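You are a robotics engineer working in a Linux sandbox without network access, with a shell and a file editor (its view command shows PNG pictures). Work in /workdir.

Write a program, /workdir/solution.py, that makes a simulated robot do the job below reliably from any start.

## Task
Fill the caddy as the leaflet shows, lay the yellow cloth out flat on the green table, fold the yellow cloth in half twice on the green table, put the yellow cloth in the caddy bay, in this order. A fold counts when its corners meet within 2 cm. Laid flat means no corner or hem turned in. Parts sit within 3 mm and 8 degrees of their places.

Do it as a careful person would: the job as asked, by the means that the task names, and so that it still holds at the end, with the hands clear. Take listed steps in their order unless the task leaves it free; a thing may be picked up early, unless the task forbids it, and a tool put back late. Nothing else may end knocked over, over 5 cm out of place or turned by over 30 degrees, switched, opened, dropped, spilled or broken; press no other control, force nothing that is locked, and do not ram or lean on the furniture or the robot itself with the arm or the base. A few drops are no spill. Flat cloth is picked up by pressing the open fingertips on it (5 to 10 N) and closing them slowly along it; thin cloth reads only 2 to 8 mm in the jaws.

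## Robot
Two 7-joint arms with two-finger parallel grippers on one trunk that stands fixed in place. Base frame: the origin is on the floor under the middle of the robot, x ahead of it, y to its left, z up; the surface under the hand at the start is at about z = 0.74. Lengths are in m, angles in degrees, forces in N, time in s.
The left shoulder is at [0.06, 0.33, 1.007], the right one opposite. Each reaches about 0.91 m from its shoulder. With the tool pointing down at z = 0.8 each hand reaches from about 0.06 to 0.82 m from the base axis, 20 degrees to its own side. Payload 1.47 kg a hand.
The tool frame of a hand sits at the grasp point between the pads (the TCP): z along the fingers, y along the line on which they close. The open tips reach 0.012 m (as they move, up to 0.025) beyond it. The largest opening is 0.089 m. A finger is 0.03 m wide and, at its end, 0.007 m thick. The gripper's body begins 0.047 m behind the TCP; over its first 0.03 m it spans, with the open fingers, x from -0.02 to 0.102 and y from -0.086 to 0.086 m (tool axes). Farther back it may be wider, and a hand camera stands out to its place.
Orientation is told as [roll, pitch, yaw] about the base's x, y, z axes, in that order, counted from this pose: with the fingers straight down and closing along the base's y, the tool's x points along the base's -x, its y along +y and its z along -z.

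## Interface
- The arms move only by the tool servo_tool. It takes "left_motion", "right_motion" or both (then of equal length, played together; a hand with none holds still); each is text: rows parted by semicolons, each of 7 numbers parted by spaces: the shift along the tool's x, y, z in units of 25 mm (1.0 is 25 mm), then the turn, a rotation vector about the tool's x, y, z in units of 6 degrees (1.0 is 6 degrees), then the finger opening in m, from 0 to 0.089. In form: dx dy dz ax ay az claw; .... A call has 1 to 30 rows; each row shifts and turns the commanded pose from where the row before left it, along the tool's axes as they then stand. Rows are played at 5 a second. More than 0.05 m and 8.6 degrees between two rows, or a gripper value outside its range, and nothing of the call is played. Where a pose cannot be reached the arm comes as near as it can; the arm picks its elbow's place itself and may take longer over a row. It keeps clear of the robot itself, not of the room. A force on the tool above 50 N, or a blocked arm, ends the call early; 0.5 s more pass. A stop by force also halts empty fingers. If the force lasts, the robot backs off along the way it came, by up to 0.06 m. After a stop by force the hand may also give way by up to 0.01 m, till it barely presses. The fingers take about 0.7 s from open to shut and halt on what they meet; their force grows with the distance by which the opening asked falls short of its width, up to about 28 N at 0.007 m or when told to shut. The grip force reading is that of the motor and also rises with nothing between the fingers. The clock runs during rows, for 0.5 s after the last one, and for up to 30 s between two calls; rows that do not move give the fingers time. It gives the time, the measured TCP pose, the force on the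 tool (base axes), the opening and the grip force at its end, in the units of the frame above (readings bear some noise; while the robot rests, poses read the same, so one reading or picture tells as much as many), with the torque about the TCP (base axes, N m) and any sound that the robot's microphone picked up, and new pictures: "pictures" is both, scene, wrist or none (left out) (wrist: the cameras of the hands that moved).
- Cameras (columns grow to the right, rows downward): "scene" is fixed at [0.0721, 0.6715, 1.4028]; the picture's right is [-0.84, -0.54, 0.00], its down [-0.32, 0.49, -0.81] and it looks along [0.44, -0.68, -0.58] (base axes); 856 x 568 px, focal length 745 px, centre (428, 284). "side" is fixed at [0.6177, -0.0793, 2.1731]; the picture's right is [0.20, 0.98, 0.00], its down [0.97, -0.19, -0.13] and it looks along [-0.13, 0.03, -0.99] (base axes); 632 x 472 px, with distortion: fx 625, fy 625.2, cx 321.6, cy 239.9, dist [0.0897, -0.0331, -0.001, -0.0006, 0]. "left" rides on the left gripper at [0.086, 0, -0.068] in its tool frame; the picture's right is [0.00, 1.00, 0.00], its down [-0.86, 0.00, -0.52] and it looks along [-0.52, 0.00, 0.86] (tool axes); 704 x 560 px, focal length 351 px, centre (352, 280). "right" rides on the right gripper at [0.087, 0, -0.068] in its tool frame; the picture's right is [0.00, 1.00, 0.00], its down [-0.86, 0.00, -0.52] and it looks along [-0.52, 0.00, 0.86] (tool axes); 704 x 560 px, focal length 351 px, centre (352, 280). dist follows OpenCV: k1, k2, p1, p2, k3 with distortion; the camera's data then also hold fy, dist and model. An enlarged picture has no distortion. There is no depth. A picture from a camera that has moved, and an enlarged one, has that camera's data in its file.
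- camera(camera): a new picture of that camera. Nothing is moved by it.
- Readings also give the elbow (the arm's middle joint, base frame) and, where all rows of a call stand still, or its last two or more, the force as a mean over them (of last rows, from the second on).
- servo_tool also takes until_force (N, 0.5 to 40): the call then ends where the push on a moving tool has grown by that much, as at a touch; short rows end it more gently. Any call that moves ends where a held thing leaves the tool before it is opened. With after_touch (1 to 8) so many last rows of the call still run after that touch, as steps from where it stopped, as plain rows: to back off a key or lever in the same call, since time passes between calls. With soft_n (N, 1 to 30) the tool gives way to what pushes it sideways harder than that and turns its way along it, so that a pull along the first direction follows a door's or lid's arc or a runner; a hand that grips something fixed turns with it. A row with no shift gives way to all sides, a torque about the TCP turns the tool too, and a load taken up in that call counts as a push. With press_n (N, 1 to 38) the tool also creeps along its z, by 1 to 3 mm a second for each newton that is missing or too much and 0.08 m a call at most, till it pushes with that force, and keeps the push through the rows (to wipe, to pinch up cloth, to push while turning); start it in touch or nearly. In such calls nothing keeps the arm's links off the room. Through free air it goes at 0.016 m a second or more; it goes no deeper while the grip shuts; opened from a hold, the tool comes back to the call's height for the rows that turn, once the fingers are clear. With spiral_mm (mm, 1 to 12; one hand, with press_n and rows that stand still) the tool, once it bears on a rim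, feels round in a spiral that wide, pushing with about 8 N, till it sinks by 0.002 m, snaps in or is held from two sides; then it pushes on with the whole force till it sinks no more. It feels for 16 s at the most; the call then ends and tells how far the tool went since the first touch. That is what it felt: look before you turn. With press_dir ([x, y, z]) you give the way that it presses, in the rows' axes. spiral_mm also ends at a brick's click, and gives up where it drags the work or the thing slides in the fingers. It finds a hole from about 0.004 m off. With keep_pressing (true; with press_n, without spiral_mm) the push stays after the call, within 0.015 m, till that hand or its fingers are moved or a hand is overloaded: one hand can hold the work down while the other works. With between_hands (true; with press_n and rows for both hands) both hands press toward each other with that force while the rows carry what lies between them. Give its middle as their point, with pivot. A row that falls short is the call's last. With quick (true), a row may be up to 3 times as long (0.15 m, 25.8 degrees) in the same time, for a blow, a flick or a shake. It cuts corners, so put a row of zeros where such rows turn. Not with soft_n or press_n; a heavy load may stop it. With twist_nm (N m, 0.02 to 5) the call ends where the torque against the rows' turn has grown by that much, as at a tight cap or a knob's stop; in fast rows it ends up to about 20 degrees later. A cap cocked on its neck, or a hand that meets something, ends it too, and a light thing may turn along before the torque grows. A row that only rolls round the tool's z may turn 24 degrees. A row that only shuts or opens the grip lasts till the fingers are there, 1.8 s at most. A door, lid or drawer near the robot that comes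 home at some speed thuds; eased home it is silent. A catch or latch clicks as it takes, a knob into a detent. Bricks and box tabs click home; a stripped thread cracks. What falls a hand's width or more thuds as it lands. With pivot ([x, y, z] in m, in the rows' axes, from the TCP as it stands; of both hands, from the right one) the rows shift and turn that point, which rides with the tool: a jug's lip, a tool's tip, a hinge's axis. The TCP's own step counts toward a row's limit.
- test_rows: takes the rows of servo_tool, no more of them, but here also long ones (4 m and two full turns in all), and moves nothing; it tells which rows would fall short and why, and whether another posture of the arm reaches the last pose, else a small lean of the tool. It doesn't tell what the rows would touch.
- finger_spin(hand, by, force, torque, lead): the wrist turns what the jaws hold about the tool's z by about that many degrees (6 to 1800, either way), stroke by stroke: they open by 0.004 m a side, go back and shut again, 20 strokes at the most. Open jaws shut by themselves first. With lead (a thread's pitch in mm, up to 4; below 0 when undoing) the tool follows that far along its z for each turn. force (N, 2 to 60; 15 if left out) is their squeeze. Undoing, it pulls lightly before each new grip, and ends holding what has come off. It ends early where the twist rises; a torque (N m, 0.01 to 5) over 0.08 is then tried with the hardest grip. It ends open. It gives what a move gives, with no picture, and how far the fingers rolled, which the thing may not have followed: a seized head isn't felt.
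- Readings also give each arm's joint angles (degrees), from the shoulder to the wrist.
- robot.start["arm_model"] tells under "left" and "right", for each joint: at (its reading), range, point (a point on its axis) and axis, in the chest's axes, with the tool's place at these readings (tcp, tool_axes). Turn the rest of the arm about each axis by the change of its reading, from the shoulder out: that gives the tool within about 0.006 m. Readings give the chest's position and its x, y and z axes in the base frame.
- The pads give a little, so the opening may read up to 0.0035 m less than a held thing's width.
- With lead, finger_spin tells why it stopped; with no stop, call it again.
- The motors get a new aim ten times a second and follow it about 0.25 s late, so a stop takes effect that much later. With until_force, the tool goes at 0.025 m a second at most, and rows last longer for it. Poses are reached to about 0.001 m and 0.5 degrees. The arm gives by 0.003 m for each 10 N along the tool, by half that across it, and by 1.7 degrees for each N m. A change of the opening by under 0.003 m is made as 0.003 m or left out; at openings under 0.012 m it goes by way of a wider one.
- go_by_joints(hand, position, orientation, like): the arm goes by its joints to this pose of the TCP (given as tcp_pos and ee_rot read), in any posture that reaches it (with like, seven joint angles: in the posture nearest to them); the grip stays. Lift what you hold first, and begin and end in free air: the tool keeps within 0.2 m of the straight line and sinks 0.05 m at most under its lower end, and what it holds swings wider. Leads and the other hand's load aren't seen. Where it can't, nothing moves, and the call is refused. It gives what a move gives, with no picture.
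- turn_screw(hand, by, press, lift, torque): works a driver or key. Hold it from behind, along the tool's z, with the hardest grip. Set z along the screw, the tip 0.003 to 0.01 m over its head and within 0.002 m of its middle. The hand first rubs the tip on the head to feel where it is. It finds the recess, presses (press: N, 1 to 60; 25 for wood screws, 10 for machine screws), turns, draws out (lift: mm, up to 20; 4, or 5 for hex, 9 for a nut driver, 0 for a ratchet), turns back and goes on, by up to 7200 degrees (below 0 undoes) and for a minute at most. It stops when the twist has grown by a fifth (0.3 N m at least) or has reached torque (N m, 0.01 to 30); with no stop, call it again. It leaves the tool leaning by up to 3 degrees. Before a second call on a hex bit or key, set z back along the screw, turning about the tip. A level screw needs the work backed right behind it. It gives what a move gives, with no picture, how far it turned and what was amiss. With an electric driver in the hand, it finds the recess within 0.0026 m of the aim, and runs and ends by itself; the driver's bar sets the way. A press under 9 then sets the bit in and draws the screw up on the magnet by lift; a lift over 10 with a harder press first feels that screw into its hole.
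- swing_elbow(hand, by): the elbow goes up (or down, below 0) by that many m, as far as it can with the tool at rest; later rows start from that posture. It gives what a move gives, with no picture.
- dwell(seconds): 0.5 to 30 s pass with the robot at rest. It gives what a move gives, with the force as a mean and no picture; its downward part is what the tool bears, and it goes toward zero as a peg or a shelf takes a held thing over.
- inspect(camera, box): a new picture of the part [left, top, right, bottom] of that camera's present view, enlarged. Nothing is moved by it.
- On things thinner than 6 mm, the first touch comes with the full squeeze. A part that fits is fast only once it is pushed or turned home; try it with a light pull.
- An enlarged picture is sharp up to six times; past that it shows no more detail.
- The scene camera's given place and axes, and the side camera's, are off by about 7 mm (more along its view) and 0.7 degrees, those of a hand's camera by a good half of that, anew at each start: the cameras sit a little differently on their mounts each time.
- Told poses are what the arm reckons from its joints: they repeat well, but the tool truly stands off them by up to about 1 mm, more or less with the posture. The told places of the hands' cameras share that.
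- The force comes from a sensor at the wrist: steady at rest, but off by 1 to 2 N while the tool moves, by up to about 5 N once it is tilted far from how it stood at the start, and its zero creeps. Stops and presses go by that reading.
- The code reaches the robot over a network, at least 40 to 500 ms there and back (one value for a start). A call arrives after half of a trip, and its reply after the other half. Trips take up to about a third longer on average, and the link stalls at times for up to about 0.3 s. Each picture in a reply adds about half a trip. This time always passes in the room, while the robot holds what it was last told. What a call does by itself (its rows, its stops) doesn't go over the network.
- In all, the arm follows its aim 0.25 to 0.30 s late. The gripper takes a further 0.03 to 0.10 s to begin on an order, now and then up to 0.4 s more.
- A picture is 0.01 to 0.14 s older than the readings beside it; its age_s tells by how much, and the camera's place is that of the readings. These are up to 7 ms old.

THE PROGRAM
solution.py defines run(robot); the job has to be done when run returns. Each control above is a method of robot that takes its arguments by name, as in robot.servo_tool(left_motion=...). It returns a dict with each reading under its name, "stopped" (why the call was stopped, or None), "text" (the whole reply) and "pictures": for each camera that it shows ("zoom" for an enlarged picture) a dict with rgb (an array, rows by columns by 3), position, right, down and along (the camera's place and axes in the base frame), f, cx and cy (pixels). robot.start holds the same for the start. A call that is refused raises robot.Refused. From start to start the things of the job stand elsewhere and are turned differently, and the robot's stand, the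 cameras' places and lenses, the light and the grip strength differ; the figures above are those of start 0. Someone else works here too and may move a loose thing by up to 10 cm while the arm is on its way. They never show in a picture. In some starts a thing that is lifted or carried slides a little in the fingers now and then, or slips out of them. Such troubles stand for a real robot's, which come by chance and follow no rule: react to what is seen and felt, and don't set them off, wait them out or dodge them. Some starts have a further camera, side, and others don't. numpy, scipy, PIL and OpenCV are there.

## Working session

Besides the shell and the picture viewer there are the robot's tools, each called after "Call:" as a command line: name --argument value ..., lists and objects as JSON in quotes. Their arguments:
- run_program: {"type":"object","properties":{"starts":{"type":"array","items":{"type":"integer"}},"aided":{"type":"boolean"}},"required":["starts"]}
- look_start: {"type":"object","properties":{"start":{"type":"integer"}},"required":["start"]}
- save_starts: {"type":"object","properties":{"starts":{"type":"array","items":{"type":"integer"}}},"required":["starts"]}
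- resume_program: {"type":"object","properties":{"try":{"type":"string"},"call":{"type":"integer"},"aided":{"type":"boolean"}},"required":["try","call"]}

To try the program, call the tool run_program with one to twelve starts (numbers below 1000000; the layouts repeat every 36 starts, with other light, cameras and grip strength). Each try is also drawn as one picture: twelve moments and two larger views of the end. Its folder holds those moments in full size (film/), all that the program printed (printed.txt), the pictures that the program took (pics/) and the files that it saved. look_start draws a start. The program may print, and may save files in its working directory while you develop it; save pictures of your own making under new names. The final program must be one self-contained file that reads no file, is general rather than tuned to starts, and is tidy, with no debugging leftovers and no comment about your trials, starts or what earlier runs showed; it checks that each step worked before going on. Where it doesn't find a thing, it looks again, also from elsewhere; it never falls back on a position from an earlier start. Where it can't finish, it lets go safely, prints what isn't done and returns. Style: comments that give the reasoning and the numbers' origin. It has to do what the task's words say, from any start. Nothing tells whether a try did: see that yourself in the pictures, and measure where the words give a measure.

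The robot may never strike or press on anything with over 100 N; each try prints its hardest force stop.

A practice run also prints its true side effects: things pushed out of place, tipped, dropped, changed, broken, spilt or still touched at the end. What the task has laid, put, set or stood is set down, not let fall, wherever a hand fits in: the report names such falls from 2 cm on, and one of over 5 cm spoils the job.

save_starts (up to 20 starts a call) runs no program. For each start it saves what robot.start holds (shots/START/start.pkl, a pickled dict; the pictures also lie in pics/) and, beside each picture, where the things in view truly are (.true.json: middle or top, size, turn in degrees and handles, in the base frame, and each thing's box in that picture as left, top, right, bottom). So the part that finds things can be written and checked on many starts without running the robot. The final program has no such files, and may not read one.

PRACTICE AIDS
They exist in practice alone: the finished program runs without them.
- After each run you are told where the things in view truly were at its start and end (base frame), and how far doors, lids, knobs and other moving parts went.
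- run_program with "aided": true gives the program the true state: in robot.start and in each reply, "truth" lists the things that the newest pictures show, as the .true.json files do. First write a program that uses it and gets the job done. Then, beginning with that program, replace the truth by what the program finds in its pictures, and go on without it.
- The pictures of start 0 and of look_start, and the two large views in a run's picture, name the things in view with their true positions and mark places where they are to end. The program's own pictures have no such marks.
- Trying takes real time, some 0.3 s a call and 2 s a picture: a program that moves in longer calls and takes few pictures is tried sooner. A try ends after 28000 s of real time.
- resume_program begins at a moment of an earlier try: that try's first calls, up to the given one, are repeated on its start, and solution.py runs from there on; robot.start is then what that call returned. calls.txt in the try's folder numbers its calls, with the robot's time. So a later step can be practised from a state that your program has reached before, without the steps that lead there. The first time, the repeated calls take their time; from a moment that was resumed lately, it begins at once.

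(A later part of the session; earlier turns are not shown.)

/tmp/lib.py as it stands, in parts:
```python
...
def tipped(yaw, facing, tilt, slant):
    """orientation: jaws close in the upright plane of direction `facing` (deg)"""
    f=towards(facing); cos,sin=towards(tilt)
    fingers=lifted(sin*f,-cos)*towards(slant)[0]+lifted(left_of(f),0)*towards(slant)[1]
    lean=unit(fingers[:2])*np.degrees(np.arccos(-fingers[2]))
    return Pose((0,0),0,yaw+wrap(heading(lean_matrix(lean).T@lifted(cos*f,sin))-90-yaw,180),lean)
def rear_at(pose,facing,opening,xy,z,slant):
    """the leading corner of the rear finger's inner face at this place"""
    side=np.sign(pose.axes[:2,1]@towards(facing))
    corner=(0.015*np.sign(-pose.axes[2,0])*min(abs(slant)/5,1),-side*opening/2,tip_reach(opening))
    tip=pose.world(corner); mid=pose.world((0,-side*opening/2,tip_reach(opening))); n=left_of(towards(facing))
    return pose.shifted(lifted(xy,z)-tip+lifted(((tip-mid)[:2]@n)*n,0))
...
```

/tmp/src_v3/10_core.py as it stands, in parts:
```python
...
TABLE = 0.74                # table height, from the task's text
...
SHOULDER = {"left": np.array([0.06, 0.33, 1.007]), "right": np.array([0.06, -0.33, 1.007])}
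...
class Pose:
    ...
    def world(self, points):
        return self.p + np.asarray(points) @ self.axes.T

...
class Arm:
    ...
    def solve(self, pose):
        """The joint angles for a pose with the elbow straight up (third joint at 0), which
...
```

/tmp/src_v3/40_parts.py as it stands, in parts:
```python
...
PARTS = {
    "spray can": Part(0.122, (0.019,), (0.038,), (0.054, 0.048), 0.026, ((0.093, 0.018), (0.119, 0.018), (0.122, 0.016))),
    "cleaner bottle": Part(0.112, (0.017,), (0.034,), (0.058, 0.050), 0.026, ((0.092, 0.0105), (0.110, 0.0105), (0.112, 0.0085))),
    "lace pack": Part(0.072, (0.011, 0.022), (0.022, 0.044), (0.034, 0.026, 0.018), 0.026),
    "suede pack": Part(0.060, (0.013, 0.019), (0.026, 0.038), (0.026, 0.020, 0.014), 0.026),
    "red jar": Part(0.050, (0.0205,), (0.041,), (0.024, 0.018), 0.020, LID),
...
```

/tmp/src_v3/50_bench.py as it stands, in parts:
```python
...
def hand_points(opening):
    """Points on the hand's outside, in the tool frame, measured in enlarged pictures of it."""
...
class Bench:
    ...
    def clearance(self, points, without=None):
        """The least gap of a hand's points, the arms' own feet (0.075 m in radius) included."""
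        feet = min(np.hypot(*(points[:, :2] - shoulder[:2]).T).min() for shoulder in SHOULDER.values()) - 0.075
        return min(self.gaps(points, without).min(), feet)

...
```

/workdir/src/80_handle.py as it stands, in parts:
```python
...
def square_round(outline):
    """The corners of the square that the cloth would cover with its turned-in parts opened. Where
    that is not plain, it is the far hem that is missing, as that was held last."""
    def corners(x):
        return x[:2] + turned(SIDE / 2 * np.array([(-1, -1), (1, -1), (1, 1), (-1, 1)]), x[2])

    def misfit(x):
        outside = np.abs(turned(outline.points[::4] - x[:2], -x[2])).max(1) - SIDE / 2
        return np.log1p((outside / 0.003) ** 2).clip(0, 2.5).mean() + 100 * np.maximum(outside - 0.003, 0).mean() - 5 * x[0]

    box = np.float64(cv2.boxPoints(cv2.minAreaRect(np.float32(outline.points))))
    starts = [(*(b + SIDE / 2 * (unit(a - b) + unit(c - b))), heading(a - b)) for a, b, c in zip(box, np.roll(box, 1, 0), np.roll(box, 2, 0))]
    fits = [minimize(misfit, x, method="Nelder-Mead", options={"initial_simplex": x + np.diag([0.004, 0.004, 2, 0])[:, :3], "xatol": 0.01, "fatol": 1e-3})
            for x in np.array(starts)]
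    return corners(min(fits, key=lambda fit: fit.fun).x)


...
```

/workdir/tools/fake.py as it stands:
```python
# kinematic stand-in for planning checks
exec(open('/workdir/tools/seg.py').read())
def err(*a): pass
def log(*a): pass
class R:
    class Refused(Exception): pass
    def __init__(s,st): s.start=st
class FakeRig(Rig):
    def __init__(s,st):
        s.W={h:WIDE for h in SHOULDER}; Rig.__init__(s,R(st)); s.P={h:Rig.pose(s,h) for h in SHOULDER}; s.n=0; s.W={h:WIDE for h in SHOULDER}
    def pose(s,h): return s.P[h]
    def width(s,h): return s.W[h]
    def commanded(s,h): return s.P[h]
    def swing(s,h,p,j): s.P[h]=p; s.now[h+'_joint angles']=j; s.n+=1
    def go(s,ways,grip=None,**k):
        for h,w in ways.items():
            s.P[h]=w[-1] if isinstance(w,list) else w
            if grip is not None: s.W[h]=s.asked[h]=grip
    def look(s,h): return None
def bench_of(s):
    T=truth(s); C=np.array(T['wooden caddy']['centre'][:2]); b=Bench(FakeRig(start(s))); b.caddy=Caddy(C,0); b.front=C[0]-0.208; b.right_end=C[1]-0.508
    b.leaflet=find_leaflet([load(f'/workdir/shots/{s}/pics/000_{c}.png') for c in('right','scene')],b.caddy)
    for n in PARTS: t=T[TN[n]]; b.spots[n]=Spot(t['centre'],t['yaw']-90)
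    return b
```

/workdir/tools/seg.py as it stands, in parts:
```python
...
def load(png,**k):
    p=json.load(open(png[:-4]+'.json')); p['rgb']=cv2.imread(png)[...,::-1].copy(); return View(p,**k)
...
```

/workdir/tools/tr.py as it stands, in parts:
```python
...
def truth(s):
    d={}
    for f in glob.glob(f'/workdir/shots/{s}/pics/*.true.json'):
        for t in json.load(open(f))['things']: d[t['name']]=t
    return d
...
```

View /tmp/g.png

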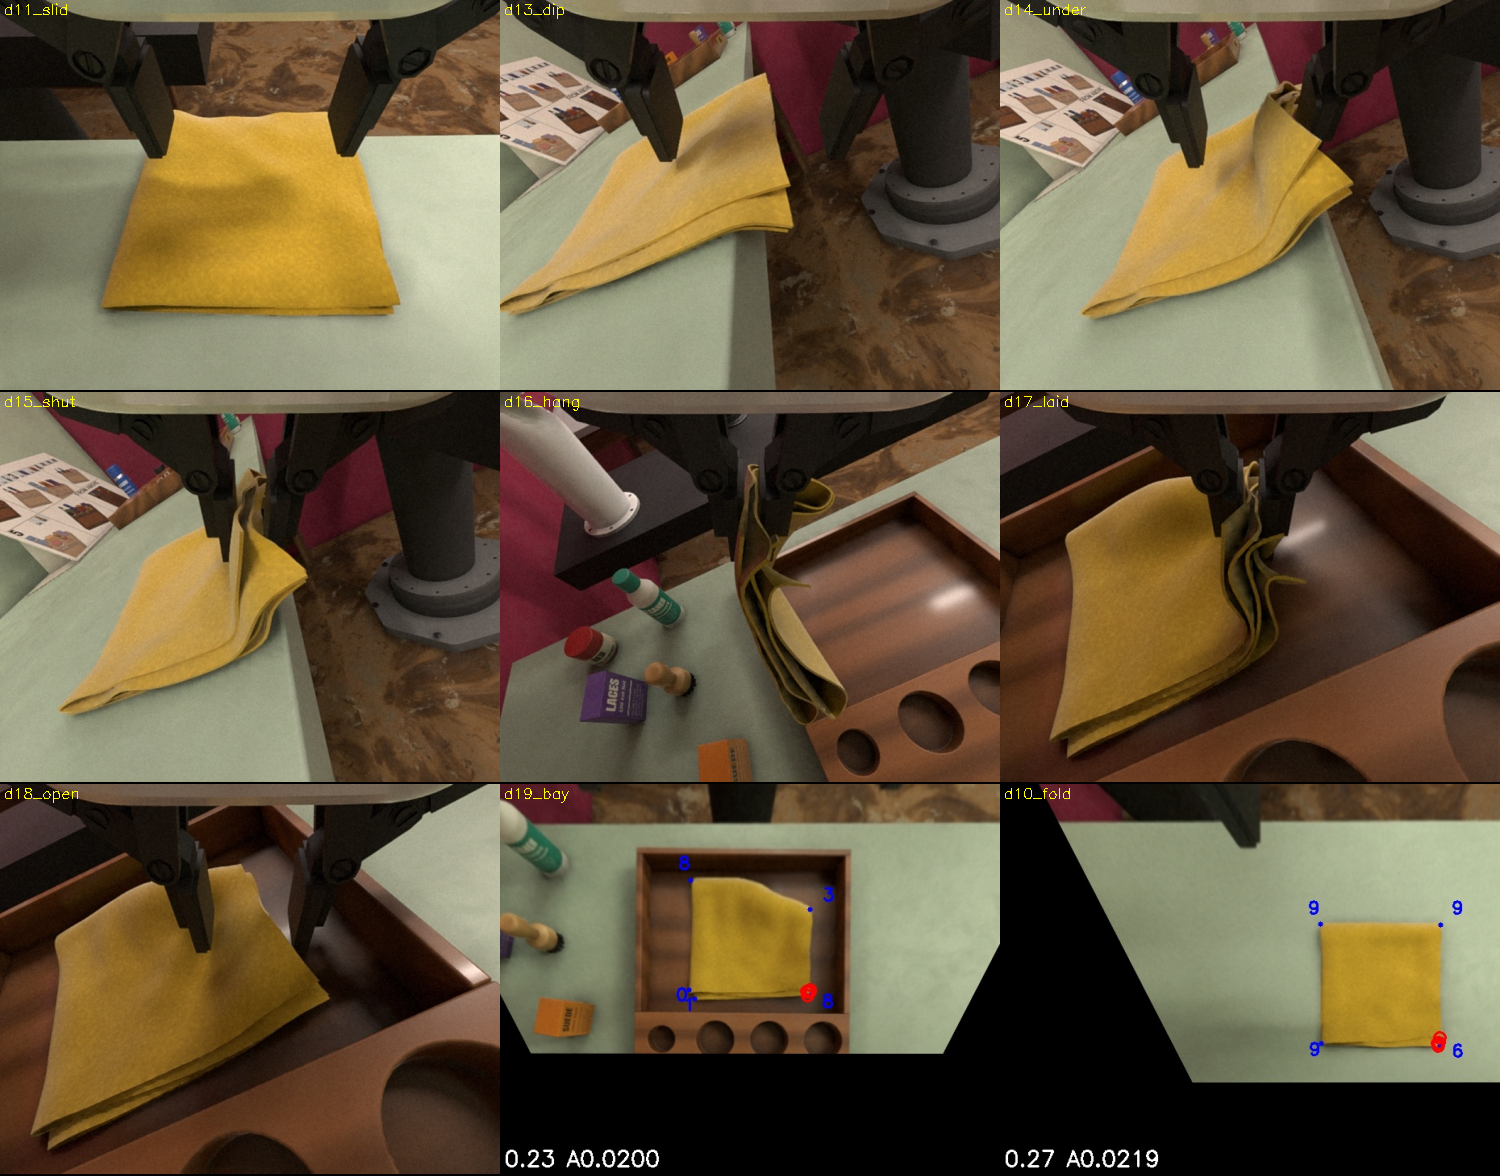

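```bash
cd /workdir && for r in 036 037 038; do cat runs/${r}_*/printed.txt; echo; tail -n 6 runs/${r}_*/solution.py | cut -c1-250; done; cat /tmp/k2.py; cat tools/seg.py; python3 - <<'E'
import json,glob
for t in json.load(open('/workdir/shots/0/pics/000_scene.true.json')):
    if 'cloth' in t['name'] or 'caddy' in t['name']: print(t)
E
sed -n 1,40p src/40_parts.py
```

```text
F1 4/6 (4) slide [[29.0, 0.0], [29.0, 0.0], [29.0, -1.0], [28.0, 0.0]] [-2.1 -0.3  5.2]
slide [[4.0, -2.0], [3.0, -2.0], [4.0, 0.0], [3.0, 1.0]] [1.2 0.  4.5]
15 0.05 1 w 15.3 4.3 4.3 F16
28 0.05 1 w 17.2 4.3 4.3 F6
15 0.05 0 w 51.2 10.8 9.9 F18
28 0.05 0 w 53.2 2.8 2.4 F29
7 0.07 1 w 14.0 4.8 4.1 F6
18 0.07 1 w 75.6 75.6 3.6 F18

        rig.fingers(['left'],[W]*3,**P)
        if slow: rig.fingers(['left'],list(np.arange(W,0.0119,-0.004)),**P)
        w0=rig.width('left'); rig.fingers(['left'],[0.0]); w1=rig.width('left'); f=rig.force('left')[2]
        rig.go({'left':[rig.pose('left').shifted((0,0,up)) for up in(0.004,0.004,0.04)]},speed=0.05); rig.aim['left']=None
        print(F,W,slow,'w %.1f %.1f %.1f F%.0f'%(1000*w0,1000*w1,1000*rig.width('left'),f)); C(bench,'up')
        rig.go({'left':pose.shifted((0,0,0.008))},speed=0.05); rig.fingers(['left'],list(np.linspace(0.014,W+0.01,8))); rig.go({'left':pose.shifted((0,0,0.06))})
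F1 4/6 (4) F12 W60 w 11.6 6.9 6.4 f12 hang 52(47) laid 53(53) F2 50 (50) F16 W60 w 13.2 6.0 4.3 f16 up 63(32) laid 48(20) spread 41(23) BAY 39 (19) 
    return look_at_fold(bench,caddy.world(BAY_MIDDLE),SIDE/2,0.34)
def run(robot):
    global SPY
    SPY=robot=Spy(robot); bench=resumed(robot); rig=bench.rig
    o=look_at_fold(bench,np.array([bench.front+0.135,bench.caddy.xy[1]+0.335]),SIDE,0.4)
    o=fold2(bench,o,12,0.06); o=tobay(bench,o,16,0.06)
F1 4/6 (4) L17 w2.8 laid 22(10) open 12(10) F2 12 (10) L26 15(11) w14.0 shut 24(12) hang 35(17) laid 37(21) open 19(8) BAY 20 (4) 
    return look_at_fold(bench,caddy.world(BAY_MIDDLE),SIDE/2,0.34)
def run(robot):
    global SPY
    SPY=robot=Spy(robot); bench=resumed(robot); rig=bench.rig
    o=look_at_fold(bench,np.array([bench.front+0.135,bench.caddy.xy[1]+0.335]),SIDE,0.4)
    o=fold2(bench,o,0.52,30,-20); o=tobay(bench,o,0.52,30,-20,90)
exec(open('/workdir/tools/fake.py').read()); exec(open('/tmp/lib.py').read())
b=bench_of(14); b.stowed=set(PARTS); b.spots={}; f=b.front; print(f, truth(14)['green table'])
for yaw in(90,270):
  o=tipped(yaw,0,30,-20); print(o.yaw,o.lean,o.axes[:,1])
  for x,z,w in((-.036,.035,.072),(-.036,-.022,.072),(-.013,-.022,.072),(-.004,0,.057),(0,.006,.014)):
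    p=rear_at(o,0,w,(f+x,0.53),TABLE+z,-20); pts=p.world(hand_points(w)); on=pts[:,0]>f
    print(p.p.round(3),b.posture('left',p) is not None and b.posture('left',p).round(0),'%.4f'%(pts[on,2].min()-TABLE),'%.3f'%b.clearance(pts))
for fa,th in((0,30),(20,15),(70,15),(90,15)):
  o=tipped(90+fa,fa,th,-20); p=rear_at(o,fa,0,b.caddy.world(BAY_MIDDLE+(-.01,-.055)),TABLE+0.014,-20); print(fa,o.yaw,b.posture('left',p),b.clearance(p.world(hand_points(0.04))))
import sys,json,glob,time; sys.path.insert(0,'/workdir/tools')
for f in sorted(glob.glob('/workdir/src/[1-8]*.py')): exec(open(f).read())
from mont import mont
from tr import *
np.set_printoptions(precision=4,suppress=True,linewidth=170)
def load(png,**k):
    p=json.load(open(png[:-4]+'.json')); p['rgb']=cv2.imread(png)[...,::-1].copy(); return View(p,**k)
TN={'black jar':'black cream jar','brown jar':'brown cream jar','red jar':'red cream jar','dauber':'round dauber','cleaner bottle':'small cleaner bottle','spray can':'proofing spray can','suede pack':'suede rubber pack','lace pack':'lace pack'}
import re
def shots_of(run):
    """[(call number, camera, png, following log lines)]"""
    L=open(f'{run}/log.txt').read().split('\n'); P=[p for p in sorted(glob.glob(f'{run}/pics/*.png'),key=lambda p:int(p.split('/')[-1].split('_')[0])) if '/000_' not in p]
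    out=[]
    for i,l in enumerate(L):
        m=re.match(r'\s+#(\d+) \S+ (camera|inspec) camera=(\w+)',l)
        if m:
            j=i+1
            while j<len(L) and not L[j].startswith('  #'): j+=1
            out.append((int(m.group(1)),m.group(3),P[len(out)] if len(out)<len(P) else None,L[i+1:j]))
    return out


# ---------------------------------------------------------------- the parts

class Part:
    """A part's model, measured in enlarged pictures. It stands on its foot, which has the
    given half size (one number is a radius). The piece in its own colour is given as rings
    (height, radius) or is the whole box. The fingers grip it at one of these widths, their
    tips going so far below its top (the deepest bite first); its hole is so deep."""

    def __init__(self, height, half, widths, bites, depth, rings=None):
        self.height, self.half, self.widths, self.bites, self.depth = height, half, widths, bites, depth
        self.box = rings is None
        if self.box:
            self.shape = np.array([(x * half[0], y * half[1], z) for x in (-1, 1) for y in (-1, 1) for z in (0, height)])
        else:
            self.shape = np.vstack([lifted(rim((r,), 24)[0], z) for z, r in rings])


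LID = ((0.032, 0.0205), (0.049, 0.0205), (0.050, 0.0195))
PARTS = {
    "spray can": Part(0.122, (0.019,), (0.038,), (0.054, 0.048), 0.026, ((0.093, 0.018), (0.119, 0.018), (0.122, 0.016))),
    "cleaner bottle": Part(0.112, (0.017,), (0.034,), (0.058, 0.050), 0.026, ((0.092, 0.0105), (0.110, 0.0105), (0.112, 0.0085))),
    "lace pack": Part(0.072, (0.011, 0.022), (0.022, 0.044), (0.034, 0.026, 0.018), 0.026),
    "suede pack": Part(0.060, (0.013, 0.019), (0.026, 0.038), (0.026, 0.020, 0.014), 0.026),
    "red jar": Part(0.050, (0.0205,), (0.041,), (0.024, 0.018), 0.020, LID),
    "brown jar": Part(0.050, (0.0205,), (0.041,), (0.024, 0.018), 0.020, LID),
    "black jar": Part(0.050, (0.0205,), (0.041,), (0.024, 0.018), 0.020, LID),
    "dauber": Part(0.070, (0.0145,), (0.022,), (0.030, 0.022, 0.016), 0.020,
                   ((0.016, 0.0145), (0.030, 0.0145), (0.064, 0.011), (0.068, 0.009), (0.070, 0.005))),
}
# The leaflet's steps 2 to 5. Within a step the order is free; the hole farthest from the
# right shoulder comes first, so that the hand need not lean over a filled one.
STEPS = (("cleaner bottle", "spray can"), ("suede pack", "lace pack"), ("black jar", "brown jar", "red jar"), ("dauber",))


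class Spot:
    """Where a part stands: the middle of its foot, and its turn."""

    def __init__(self, xy, angle=0.0, z=TABLE):Traceback (most recent call last):
  File "<stdin>", line 3, in <module>
TypeError: string indices must be integers, not 'str'
```

```bash
cd /workdir && cat > /tmp/k3.py <<'E'
exec(open('/workdir/tools/fake.py').read()); exec(open('/tmp/lib.py').read())
import sys
for s in (14,16,22,25,29):
  b=bench_of(s); b.stowed=set(PARTS); b.spots={}; f=b.front; cy=b.caddy.xy[1]; print('layout',s,'front %.3f cy %.3f'%(f,cy))
  for sl in (0,-10,-20):
    row=[]
    for y in np.arange(cy+0.22,cy+0.72,0.07):
      o=tipped(270,0,30,sl); p=rear_at(o,0,0.072,(f-0.036,y),TABLE-0.022,sl); j=b.rig.arms['left'].solve(p)
      row.append('%.2f:'%y+('-' if j is None else '%d,%d,%d,%d'%(j[3],j[4],j[5],j[6])))
    print(' ',sl,' '.join(row))
print(sorted((round(bench_of(s).front,3),round(bench_of(s).caddy.xy[1],2),s) for s in range(36)))
E
python3 /tmp/k3.py 2>&1 | sed 's/np.float64//g'; python3 - <<'E'
import json,glob
d=json.load(open('/workdir/shots/0/pics/000_scene.true.json'))
print(type(d), list(d)[:5])
for k,v in d.items():
    if isinstance(v,list):
        for t in v:
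            if isinstance(t,dict) and ('cloth' in t.get('name','') or 'caddy' in t.get('name','')): print(t)
E
```

```text
layout 14 front 0.322 cy -0.010
  0 0.21:- 0.28:- 0.35:- 0.42:- 0.49:- 0.56:157,99,21,-51 0.63:148,84,24,-45 0.70:137,72,27,-38
  -10 0.21:- 0.28:- 0.35:- 0.42:- 0.49:164,88,27,-39 0.56:154,74,31,-36 0.63:144,64,34,-31 0.70:131,55,39,-27
  -20 0.21:- 0.28:- 0.35:- 0.42:169,83,34,-32 0.49:159,69,38,-30 0.56:149,59,42,-27 0.63:136,51,46,-24 0.70:122,45,51,-21
layout 16 front 0.222 cy -0.010
  0 0.21:- 0.28:- 0.35:- 0.42:- 0.49:- 0.56:- 0.63:- 0.70:143,64,32,-45
  -10 0.21:- 0.28:- 0.35:- 0.42:- 0.49:174,68,34,-43 0.56:- 0.63:149,54,39,-38 0.70:136,48,43,-34
  -20 0.21:- 0.28:- 0.35:- 0.42:- 0.49:- 0.56:154,47,46,-34 0.63:- 0.70:127,38,55,-27
layout 22 front 0.422 cy -0.310
  0 -0.09:- -0.02:- 0.05:- 0.12:- 0.19:- 0.26:170,19,-35,93 0.33:172,0,-37,90 0.40:170,-18,-35,86
  -10 -0.09:- -0.02:- 0.05:151,41,-26,99 0.12:161,20,-32,107 0.19:168,3,-36,107 0.26:171,-13,-38,103 0.33:- 0.40:-
  -20 -0.09:134,36,-24,106 -0.02:147,18,-30,117 0.05:157,4,-36,120 0.12:164,-9,-41,118 0.19:- 0.26:- 0.33:- 0.40:155,94,29,-26
layout 25 front 0.372 cy -0.160
  0 0.06:- 0.13:- 0.20:172,39,-35,99 0.27:- 0.34:- 0.41:- 0.48:- 0.55:-
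  -10 0.06:158,42,-30,105 0.13:169,23,-37,111 0.20:- 0.27:- 0.34:- 0.41:- 0.48:158,95,24,-36 0.55:150,80,28,-32
  -20 0.06:165,9,-42,122 0.13:172,-4,-48,118 0.20:- 0.27:- 0.34:- 0.41:162,90,31,-29 0.48:155,76,35,-27 0.55:145,64,39,-24
layout 29 front 0.322 cy -0.210
  0 0.01:- 0.08:- 0.15:- 0.22:- 0.29:- 0.36:- 0.43:- 0.50:-
  -10 0.01:- 0.08:167,44,-34,112 0.15:- 0.22:- 0.29:- 0.36:- 0.43:- 0.50:163,86,27,-38
  -20 0.01:162,27,-39,124 0.08:173,13,-49,126 0.15:- 0.22:- 0.29:- 0.36:- 0.43:167,81,34,-31 0.50:158,67,38,-30
[((0.222), (-0.01), 16), ((0.222), (-0.01), 35), ((0.222), (0.09), 1), ((0.272), (-0.16), 21), ((0.272), (-0.06), 0), ((0.272), (-0.06), 4), ((0.272), (-0.06), 17), ((0.272), (-0.06), 27), ((0.272), (-0.06), 30), ((0.272), (-0.01), 28), ((0.322), (-0.21), 29), ((0.322), (-0.16), 20), ((0.322), (-0.11), 8), ((0.322), (-0.11), 10), ((0.322), (-0.11), 12), ((0.322), (-0.06), 6), ((0.322), (-0.06), 19), ((0.322), (-0.01), 2), ((0.322), (-0.01), 11), ((0.322), (-0.01), 13), ((0.322), (-0.01), 14), ((0.322), (-0.01), 15), ((0.322), (-0.01), 26), ((0.322), (-0.01), 33), ((0.322), (0.04), 3), ((0.322), (0.04), 23), ((0.322), (0.04), 24), ((0.372), (-0.16), 25), ((0.372), (-0.11), 18), ((0.372), (-0.06), 5), ((0.372), (-0.06), 7), ((0.372), (-0.06), 9), ((0.372), (-0.01), 34), ((0.422), (-0.31), 22), ((0.422), (-0.06), 31), ((0.422), (-0.01), 32)]
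<class 'dict'> ['time_s', 'things']
{'name': 'yellow cloth', 'centre': [0.435, 0.275, 0.761], 'corners': [[0.489, 0.199, 0.741], [0.502, 0.338, 0.75], [0.344, 0.357, 0.741], [0.386, 0.203, 0.751]], 'top_z': 0.801, 'own_corners': [[0.502, 0.338, 0.75], [0.496, 0.23, 0.741], [0.489, 0.199, 0.741], [0.344, 0.357, 0.741]], 'lies_open': 0.23, 'box': [257, 447, 420, 568]}
{'name': 'caddy bay', 'top': [0.422, -0.06, 0.746], 'size': [0.232, 0.18], 'yaw': -90.0}
{'name': 'wooden caddy', 'centre': [0.48, -0.06, 0.758], 'size': [0.246, 0.309, 0.036], 'yaw': -90.0, 'tilt': 0, 'foot_top_z': [0.74, 0.776], 'box': [324, 244, 606, 431]}
```

```bash
cd /workdir && cat > /tmp/k4.py <<'E'
exec(open('/workdir/tools/fake.py').read()); exec(open('/tmp/lib.py').read())
seen=set()
for s in range(36):
  b=bench_of(s); b.stowed=set(PARTS); b.spots={}; f=b.front; cy=b.caddy.xy[1]
  if (round(f,3),round(cy,3)) in seen: continue
  seen.add((round(f,3),round(cy,3))); T=truth(s).get('green table')
  def m(p,w=0.0,extra=False):
      j=b.rig.arms['left'].solve(p)
      if j is None: return -99
      back=np.hypot(*(p.world((0,0,-0.22))[:2]-SHOULDER['left'][:2]))
      return min(166-j[3],88-abs(j[4]),j[5]-15,(back-0.17)*300,(b.clearance(p.world(hand_points(w)))-0.003)*1000 if extra else 99)
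  out=[]
  for sl in(-10,-20,-30):
    best=(-99,0)
    for y in np.arange(cy+0.22,cy+0.696,0.025):
      P=lambda x,z,th,w=0:rear_at(tipped(270,0,th,sl),0,w,(f+x,y),TABLE+z,sl)
      sc=min(m(P(-0.036,-0.022,30,0.072)),m(P(-0.036,0.035,30,0.072)),m(P(0,0.005,30)),m(P(0.125,0.1,3)),m(P(0.25,0.012,-15)))
      best=max(best,(min(sc,12),-y))
    B=lambda x,h,th:rear_at(tipped(270,0,th,sl),0,0,b.caddy.world((x,-0.02)),TABLE+h,sl)
    out.append('%d: %3d y%.2f bay '%(sl,best[0],-best[1])+'/'.join('%d'%min(m(B(0.005,0.18,th),0,1),m(B(-0.098,0.014,th),0.03,1)) for th in(15,0,-15)))
  print(s,'%.3f %.2f'%(f,cy),T and np.round(T['top'][1]+T['size'][0]/2-cy,3),' | '.join(out))
E
python3 /tmp/k4.py; head -3 runs/038_start14/calls.txt; tail -3 runs/038_start14/calls.txt
```

```text
0 0.272 -0.06 0.78 -10:  12 y0.61 bay -3/11/21 | -20:  12 y0.58 bay -17/4/21 | -30:  12 y0.53 bay -99/4/3
1 0.222 0.09 0.78 -10:  12 y0.64 bay -99/4/21 | -20:  12 y0.69 bay -30/2/20 | -30:  12 y0.54 bay -99/8/3
2 0.322 -0.01 0.78 -10:  12 y0.58 bay -6/12/21 | -20:  12 y0.56 bay -13/8/21 | -30:  12 y0.51 bay -99/9/3
3 0.322 0.04 0.78 -10:  12 y0.59 bay -9/11/21 | -20:  12 y0.56 bay -11/8/21 | -30:  12 y0.51 bay -99/9/3
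5 0.372 -0.06 0.78 -10:  12 y0.58 bay 0/17/-99 | -20:  12 y0.51 bay -9/12/21 | -30:  12 y0.48 bay -4/9/3
6 0.322 -0.06 0.78 -10:  12 y0.58 bay -2/15/21 | -20:  12 y0.56 bay -13/8/21 | -30:  12 y0.51 bay -9/8/3
8 0.322 -0.11 0.78 -10:  12 y0.59 bay 2/17/21 | -20:  12 y0.56 bay -12/9/21 | -30:  12 y0.51 bay -9/7/3
16 0.222 -0.01 0.78 -10:  12 y0.68 bay -99/5/21 | -20:  12 y0.68 bay -25/0/20 | -30:  12 y0.53 bay -99/3/3
18 0.372 -0.11 0.78 -10:  12 y0.59 bay 4/17/-99 | -20:  12 y0.51 bay -7/14/-99 | -30:  12 y0.49 bay -6/9/3
20 0.322 -0.16 0.78 -10:   3 y0.53 bay 6/17/-99 | -20:  10 y0.53 bay -8/11/21 | -30:  12 y0.51 bay -11/7/3
21 0.272 -0.16 0.78 -10:   0 y0.53 bay 5/17/21 | -20:   7 y0.53 bay -10/7/21 | -30:  12 y0.53 bay -99/3/3
22 0.422 -0.31 0.78 -10: -48 y0.13 bay -99/-99/-99 | -20: -10 y0.38 bay -99/-99/-99 | -30:   4 y0.38 bay -99/-99/-99
25 0.372 -0.16 0.78 -10:   4 y0.53 bay 9/-99/-99 | -20:  12 y0.51 bay -4/16/-99 | -30:  12 y0.48 bay -7/9/3
28 0.272 -0.01 0.78 -10:  12 y0.61 bay -7/9/21 | -20:  12 y0.58 bay -99/4/21 | -30:  12 y0.53 bay -99/6/3
29 0.322 -0.21 0.78 -10:  -4 y0.49 bay 11/-99/-99 | -20:   2 y0.49 bay -3/14/-99 | -30:  10 y0.49 bay -99/7/3
31 0.422 -0.06 0.78 -10:  -7 y0.48 bay 3/17/-99 | -20:   0 y0.43 bay -5/17/-99 | -30:   9 y0.41 bay -1/9/3
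32 0.422 -0.01 0.78 -10:  -7 y0.48 bay 0/17/-99 | -20:   0 y0.43 bay -5/16/-99 | -30:   9 y0.41 bay 0/9/3
34 0.372 -0.01 0.78 -10:  12 y0.58 bay -3/17/21 | -20:  12 y0.51 bay -9/12/21 | -30:  12 y0.48 bay -2/9/3
1 0.1 s camera
2 0.2 s camera
3 0.3 s camera
211 324.7 s go_by_joints
212 326.1 s servo_tool
213 326.1 s camera
```

```bash
cd /workdir && sed -n 60,200p src/30_caddy.py
```

```text
    def in_bay(self, points):
        """How far inside the bay's walls these points lie."""
        return (BAY_HALF - np.abs(self.local(points) - BAY_MIDDLE)).min(-1)


def find_caddy(view, empty=True):
    """The best match of the caddy in a picture: its score and the caddy. While it is empty, the
    block with its holes tells it best, and later its whole outline."""
    step, corner, size = 0.002, np.array([0.1, -0.7]), (0.85, 1.3)
    image = view.image
    # Wood stands out by red over green; in the holes and on the table this is low.
    plan = view.from_above(np.clip(image[..., 0] - image[..., 1], 0, 60 if empty else 12), corner, size, CADDY_TOP, step)
    # A fine check pattern keeps blank parts of the plan from matching everything.
    plan += 2 * (np.indices(plan.shape).sum(0) % 2)
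    middle, half = (((BLOCK_FROM + CADDY_HALF[0]) / 2, 0), np.array([45, 75])) if empty else ((0, 0), np.array([100, 90]))
    grid = np.stack(np.mgrid[-half[0]:half[0] + 1, -half[1]:half[1] + 1], -1) * step
    best = (0.0, None)
    for angle in range(-24, 25, 4):
        q = turned(grid, -angle) + middle
        wood = np.all(np.abs(q) < CADDY_HALF, -1) * np.where((q[..., 0] > BLOCK_FROM) == empty, 1.0, 0.7)
        for centre, hole in HOLES.values():
            d = q - centre
            wood[np.linalg.norm(d, axis=-1) < hole[0] if len(hole) == 1 else np.all(np.abs(d) < hole, -1)] = 0.3 if empty else 0.7
        match = cv2.matchTemplate(plan, cv2.GaussianBlur(wood.astype(np.float32), (0, 0), 0.7), cv2.TM_CCOEFF_NORMED)
        _, score, _, (column, row) = cv2.minMaxLoc(match)
        if score > best[0]:
            best = (score, Caddy(corner + (half + (row, column)) * step - turned(middle, angle), angle))
    return best


def caddy_edges(view, image, caddy, names, reach):
    """Where the caddy's outline and the rims of these holes show, looked for within reach (m)
    of where they should: their points and normals in the caddy's frame, the pixels found, and
    which of them are rims."""
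    outline, facing = rim(CADDY_HALF, 96)
    # The top's edge stands against the table only on the sides that face away from the camera.
    away = ((outline - caddy.local(view.origin)) * facing).sum(1) > 0
    points = np.vstack([outline[away]] + [rim(HOLES[n][1])[0] + HOLES[n][0] for n in names])
    normals = np.vstack([facing[away]] + [rim(HOLES[n][1])[1] for n in names])
    rows = np.arange(len(points))
    is_rim = rows >= away.sum()
    offsets, step = np.linspace(-reach - 0.002, reach + 0.002, 41, retstep=True)
    pixels = view.pixel(lifted(caddy.world(points[:, None] + offsets[:, None] * normals[:, None]), caddy.top))
    red, green = (map_coordinates(image[..., c], [pixels[..., 1], pixels[..., 0]], order=1) for c in (0, 1))
    # Going outwards, a rim brightens from the hole's shade, and the outline turns from red to green.
    rise = gaussian_filter1d(np.where(is_rim[:, None], red, green - red), 0.0005 / step, axis=1, order=1) / step
    at = np.argmax(np.where(np.abs(offsets) <= reach, rise, -np.inf), axis=1)
    before, peak, after = (rise[rows, at + k] for k in (-1, 0, 1))
    warmth, aside = red / (green + 1), int(0.0018 / step)
    inner, outer = warmth[rows, at - aside], warmth[rows, at + aside]
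    # Fingers and parts in the way are left out by the colours on both sides.
    good = ((peak > before) & (peak > after) & (red.min(1) > 5)
            & np.where(is_rim, (peak > 40 * red[rows, at]) & (outer > 1.35) & (outer < 2.1) & (inner > 1.15),
                       (inner > 1.25) & (outer < 1.06) & (outer > 0.85)))
    share = 0.5 * (before - after) / np.minimum(before - 2 * peak + after, -1e-9)
    found = pixels[rows, at] + share[:, None] * (pixels[rows, at + 1] - pixels[rows, at - 1]) / 2
    return points[good], normals[good], found[good], is_rim[good]


def fit_caddy(views, caddy, names, reaches, doubt=1.0, mount=None, apparent=None):
    """Fits the caddy's place, which is in doubt by so much (m), to the edges seen and, given
    a first guess of it and where the caddy seems to be in each view, the camera's mount too.
    Gives the caddy, the mount, and how many edge points agree in the direction that is held
    least well."""
    images = [balanced(view.rgb, 0.7) for view in views]
    x = np.concatenate([caddy.xy, [np.radians(caddy.angle), caddy.top], np.zeros(6) if mount is None else mount])
    first = np.concatenate([x[:3], [CADDY_TOP], np.zeros(6)])
    # How far each unknown may be off: by the task's text, a mount by about 4 mm (more along
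    # its view) and 0.4 degrees.
    spread = np.array([doubt, doubt, doubt / 0.15, 0.0005, 0.004, 0.004, 0.010, 0.007, 0.007, 0.007])
    free = np.array([True] * 3 + [mount is not None] * 7)

    def apply(values):
        x[free] = values
        for view in views if mount is not None else ():
            view.correct(x[4:])
        return Caddy(x[:2], np.degrees(x[2]), x[3])

    def misses(values):
        guess = apply(values)
        found = np.vstack([view.point(e[2], guess.top) for view, e in zip(views, edges)])
        miss = ((guess.local(found) - points) * normals).sum(1)
        # Blur moves every rim the same little way along its normal, which tells nothing of the place.
        return miss - is_rim * (np.median(miss[is_rim]) if is_rim.sum() > 20 else 0)

    def residuals(values):
        # Stray points count for little. All points of a view share the error of the arm's told
        # pose, so together they weigh as much as about six measurements of 0.4 mm.
        miss = misses(values) / 0.0004
        return np.concatenate([miss / (1 + miss ** 2) ** 0.25 * np.sqrt(6 * len(views) / len(miss)), ((x - first) / spread)[free]])

    for reach in reaches:
        caddy = apply(x[free])
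        places, apparent = apparent or [caddy] * len(views), None
        edges = [caddy_edges(view, image, place, names, reach) for view, image, place in zip(views, images, places)]
        points, normals, _, is_rim = (np.concatenate(e) for e in zip(*edges))
        if len(points) < 12:
            return caddy, x[4:], 0
        fit = least_squares(residuals, x[free], x_scale=0.001, max_nfev=40)
        agreeing = normals[np.abs(misses(fit.x)) < 0.0007]
    return apply(fit.x), x[4:].copy(), np.linalg.eigvalsh(agreeing.T @ agreeing)[0]
```

```bash
cd /workdir && sed -n 40,220p src/40_parts.py; cat /tmp/t.py | head -30
```

```text
    def __init__(self, xy, angle=0.0, z=TABLE):
        self.xy, self.angle, self.z = np.array(xy[:2], float), float(angle), float(z)

    def world(self, points):
        return lifted(self.xy + turned(points[:, :2], self.angle), self.z + points[:, 2])


# The share of its outline that agrees with a picture's edges is over 0.65 for a part seen from
# close by, and mostly over 0.45 from afar; other things of its colour come up to 0.57.
LIKELY, SURE = 0.42, 0.62
AROUND = towards(np.arange(0, 360, 12)).T


def patches(mask, least=40):
    """The outlines of a mask's patches that the picture shows whole."""
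    mask = cv2.morphologyEx(mask.astype(np.uint8), cv2.MORPH_OPEN, np.ones((3, 3)))
    for outline in cv2.findContours(mask, cv2.RETR_EXTERNAL, cv2.CHAIN_APPROX_SIMPLE)[0]:
        points = outline[:, 0]
        if cv2.contourArea(outline) > least and points.min() > 0 and np.all(points.max(0) < np.array(mask.shape[::-1]) - 1):
            yield outline


def fit_patch(view, outline, shape_at, guesses):
    """Fits a convex shape to a patch, by how far each reaches in thirty directions of the
    picture. Gives the misfit (m) and the best values for shape_at."""
    seen = (outline[:, 0] @ AROUND.T).max(0) + 0.5
    pixel_size = view.pixel_size(shape_at(guesses[0]).mean(0))

    def misses(values):
        return ((view.pixel(shape_at(values)) @ AROUND.T).max(0) - seen) * pixel_size

    guess = min(guesses, key=lambda g: np.abs(misses(g)).mean())
    if np.abs(misses(guess)).mean() > 0.012:
        return np.inf, guess
    fit = least_squares(misses, guess, loss="soft_l1", f_scale=0.001, x_scale=0.001, max_nfev=10)
    return np.abs(fit.fun).mean(), fit.x


def fit_edges(view, mask, shape_at, values, reaches):
    """Moves a convex shape onto the sharpest edges near its outline; shadows and highlights,
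    which spoil patches of colour, have soft edges. Gives the share of the outline that
    agrees and the values for shape_at."""
    for reach in reaches:
        corners = view.pixel(shape_at(values))
        pixel_size = view.pixel_size(shape_at(values).mean(0))
        hull = cv2.convexHull(corners.astype(np.float32), returnPoints=False)[:, 0]
        first, second = hull, np.roll(hull, -1)
        sides = corners[second] - corners[first]
        lengths = np.linalg.norm(sides, axis=1)
        along = (np.arange(60) + 0.5) * lengths.sum() / 60
        side = np.searchsorted(np.cumsum(lengths), along)
        share = 1 - ((np.cumsum(lengths)[side] - along) / lengths[side])[:, None]
        normals = sides[side, ::-1] * (1, -1) / lengths[side, None]

        def points_at(v):
            pixels = view.pixel(shape_at(v))
            return pixels[first[side]] * (1 - share) + pixels[second[side]] * share

        offsets = np.arange(-reach / pixel_size - 1, reach / pixel_size + 1, 0.25)
        across = points_at(values)[:, None] + offsets[:, None] * normals[:, None]
        tones = [map_coordinates(view.image[..., c], [across[..., 1], across[..., 0]], order=1, mode="nearest") for c in range(3)]
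        change = np.linalg.norm(gaussian_filter1d(np.log(np.array(tones) + 30), 2, axis=2, order=1), axis=0) * 4
        # An edge with the part's own colour just inside it goes before others.
        own = sample(mask, across - 2 * normals[:, None]) > 0
        found, sharp = across[np.arange(60), (change * (1 + 2 * own)).argmax(1)], change.max(1) > 0.04
        if sharp.sum() < 20:
            return 0.0, values

        def misses(v):
            return (((points_at(v) - found) * normals).sum(1) * pixel_size)[sharp]

        def even(v):
            miss = misses(v)
            return miss - np.clip(np.median(miss), -pixel_size, pixel_size)     # blur grows or shrinks a shape evenly

        fit = least_squares(even, values, loss="cauchy", f_scale=max(0.0004, pixel_size / 2), x_scale=0.001, max_nfev=15)
        values = fit.x
    return np.sum(np.abs(fit.fun) < max(0.0006, 0.8 * pixel_size)) / 60, values


def has_colour(view, name, spot):
    """Whether the picture shows this part's colour on its top."""
    part = PARTS[name]
    top = part.shape[part.shape[:, 2] == part.height]
    pixels = view.pixel(spot.world(np.vstack([top * (k, k, 1) for k in (0.2, 0.4, 0.6, 0.8)])))
    colours = [sample(view.image[..., c], pixels) for c in range(3)]
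    return not np.isnan(colours).any() and bool(colour_masks(np.median(colours, 1))[name])


def refit(view, name, spot, reaches=(0.004, 0.002)):
    """The upright part's place, fitted to the edges near where it is thought to be, and how much of its outline agrees."""
    part = PARTS[name]
    # The angle is fitted in units that move a box's corner about as far as a shift does.
    spot_of = lambda v: Spot(v[:2], v[2] * 3000 if part.box else spot.angle, spot.z)
    guess = np.append(spot.xy, spot.angle / 3000) if part.box else spot.xy
    share, values = fit_edges(view, view.masks[name], lambda v: spot_of(v).world(part.shape), guess, reaches)
    return share * has_colour(view, name, spot_of(values)), spot_of(values)


def sightings(view, name, allowed):
    """The places in a picture where this part may stand upright on the table, as (share of
    its outline that agrees, spot), the best first."""
    part, found = PARTS[name], []
    spot_of = lambda v: Spot(v[:2], v[2] * 3000 if part.box else 0)
    for outline in patches(view.masks[name]):
        left, top, width, height = cv2.boundingRect(outline)
        xy = view.point([left + (width - 1) / 2, top + (height - 1) / 2], TABLE + (part.shape[:, 2].min() + part.height) / 2)[:2]
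        if allowed(xy):
            guesses = [np.append(xy, a / 3000) for a in range(0, 180, 15)] if part.box else [xy]
            misfit, values = fit_patch(view, outline, lambda v: spot_of(v).world(part.shape), guesses)
            if misfit < 0.007:
                found.append(refit(view, name, spot_of(values), (0.003 + misfit, 0.003, 0.002)))
    return sorted(found, key=lambda f: -f[0])


# ---------------------------------------------------------------- the leaflet

# An A3 sheet (0.42 by 0.297 m) that leans back by 27 degrees on a prop 0.2 m deep.
SHEET_HALF, SHEET_LENGTH, SHEET_DEPTH = 0.21, 0.297, 0.2
SHEET_UP = np.array([np.sin(np.radians(27)), 0, np.cos(np.radians(27))])


def find_leaflet(views, caddy):
    """The middle of the leaflet's lower edge and its turn: the place at which paper shows
    just inside the sheet's border and none just outside."""
    def border(inset):
        lower = [inset * SHEET_UP + [0, y, 0] for y in np.linspace(-0.2, 0.2, 15)]
        sides = [s * SHEET_UP + [0, y, 0] for s in np.linspace(0.01, 0.25, 9) for y in (inset - SHEET_HALF, SHEET_HALF - inset)]
        return np.array(lower + sides)

    papers = [view.masks["paper"] for view in views]
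    best, span = np.array([*caddy.world((0.27, 0)), 0.0]), np.array([0.12, 0.30, 20])
    for inset in (0.012, 0.005):
        axes = [np.linspace(b - s, b + s, n) for b, s, n in zip(best, span, (17, 31, 9))]
        shifts = np.stack(np.meshgrid(axes[0], axes[1], [TABLE]), -1).reshape(-1, 1, 3)
        scores = np.zeros((len(axes[2]), len(shifts)))
        for i, angle in enumerate(axes[2]):
            for view, paper in zip(views, papers):
                inner, outer = (sample(paper, view.pixel(shifts + Spot((0, 0), angle, 0).world(border(k))))
                                for k in (inset, -inset))
                scores[i] += np.nansum(inner - outer, axis=1)
        i, j = np.unravel_index(np.argmax(scores), scores.shape)
        best, span = np.array([*shifts[j, 0, :2], axes[2][i]]), np.array([0.02, 0.025, 5])
    return Spot(best[:2], best[2]) if scores.max() >= 10 else None


def table_edges(view, caddy):
    """The x of the table's front edge and the y of its right end, or None if they don't show."""
    step, corner, size = 0.002, caddy.xy - (0.5, 0.9), (0.8, 0.9 - CADDY_HALF[1])
    green, seen = (view.from_above(mask.astype(np.float32), corner, size, TABLE, step)
                   for mask in (view.masks["table"], np.ones(view.rgb.shape[:2])))
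    _, labels, stats, _ = cv2.connectedComponentsWithStats(cv2.morphologyEx(np.uint8(green > 0.5), cv2.MORPH_OPEN, np.ones((15, 15))))
    if len(stats) < 2:
        return None
    top, bare = labels == 1 + np.argmax(stats[1:, cv2.CC_STAT_AREA]), (green < 0.1) & (seen > 0.9)
    edges = []
    for axis in (0, 1):
        # An edge is the first row (or column) with table on one side and something else seen on the other.
        votes = (top & np.roll(bare, 3, axis) & ~np.roll(top, 1, axis)).sum(1 - axis)
        votes = np.convolve(votes, np.ones(5), "same")
        first = np.flatnonzero(top.sum(1 - axis) > 10)[0]
        if votes[first:first + 6].max() < 35:
            return None
        edges.append(corner[axis] + step * (first + np.argmax(votes[first:first + 6])))
    return edges
exec(open('/workdir/tools/fake.py').read())
F2=(0.05,0.0023); LEAST=0
class O:
    def __init__(s,c): s.c=np.array(c)
    def quad(s): return s.c,0
def rect(x0,x1,y0,y1): return O([(x0,y0),(x1,y0),(x1,y1),(x0,y1)])
def show(*a): pass
def cloth_truth(): return np.zeros((4,3)),0
def press_down(rig,hand,pose,o): rig.P[hand]=pose; assert b.posture(hand,pose) is not None; LE.append(round(np.linalg.norm(pose.lean)))
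FakeRig.force=lambda s,h:np.zeros(3)
seen=set()
for s in range(36):
    b=bench_of(s); b.stowed=set(PARTS); b.spots={}; f=b.front; y=b.caddy.xy[1]; LE=[]
    key=tuple(b.caddy.xy.round(2))
    if key in seen: continue
    seen.add(key); out=[]
    def lean(c): 
        ok=all(b.posture(h,p) is not None for w in c.way for h,p in w.items())
        return '%s%d%s'%(min(c.pinches)[0],max(np.linalg.norm(p.lean) for w in c.way for p in w.values()),'' if ok else '!')
    try:
        park(b,'right'); stand_back(b)
        out.append(lean(first_fold(b,rect(f+.03,f+.325,y+.18,y+.475))))
        o=rect(f+.065,f+.21,y+.188,y+.482)
        for sd in(1,-1): k=OpenCorner(b,o,sd); k.is_full(); out.append(k.hand[0])
        out.append(lean(second_fold(b,o)))
        o=rect(f+.065,f+.21,y+.335,y+.482); out.append(lean(into_bay(b,o)))
        m=b.caddy.world(BAY_MIDDLE); o=rect(m[0]-.07,m[0]+.078,m[1]-.07,m[1]+.078)
        h=hand_for(b,[m-(0.05,0)]); v=b.viewpoint(h,lifted(m,TABLE),0.34,mid_yaw(h, SHOULDER[h] + (1, 0, 0)),(352,185)); out.append(h[0]+'%d'%np.linalg.norm(v.lean))
        k=OpenCorner(b,o,1); k.is_full(); k.draw_top_layer(0.01); out.append(k.hand[0])
    except Trouble as t: out.append(str(t))
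```

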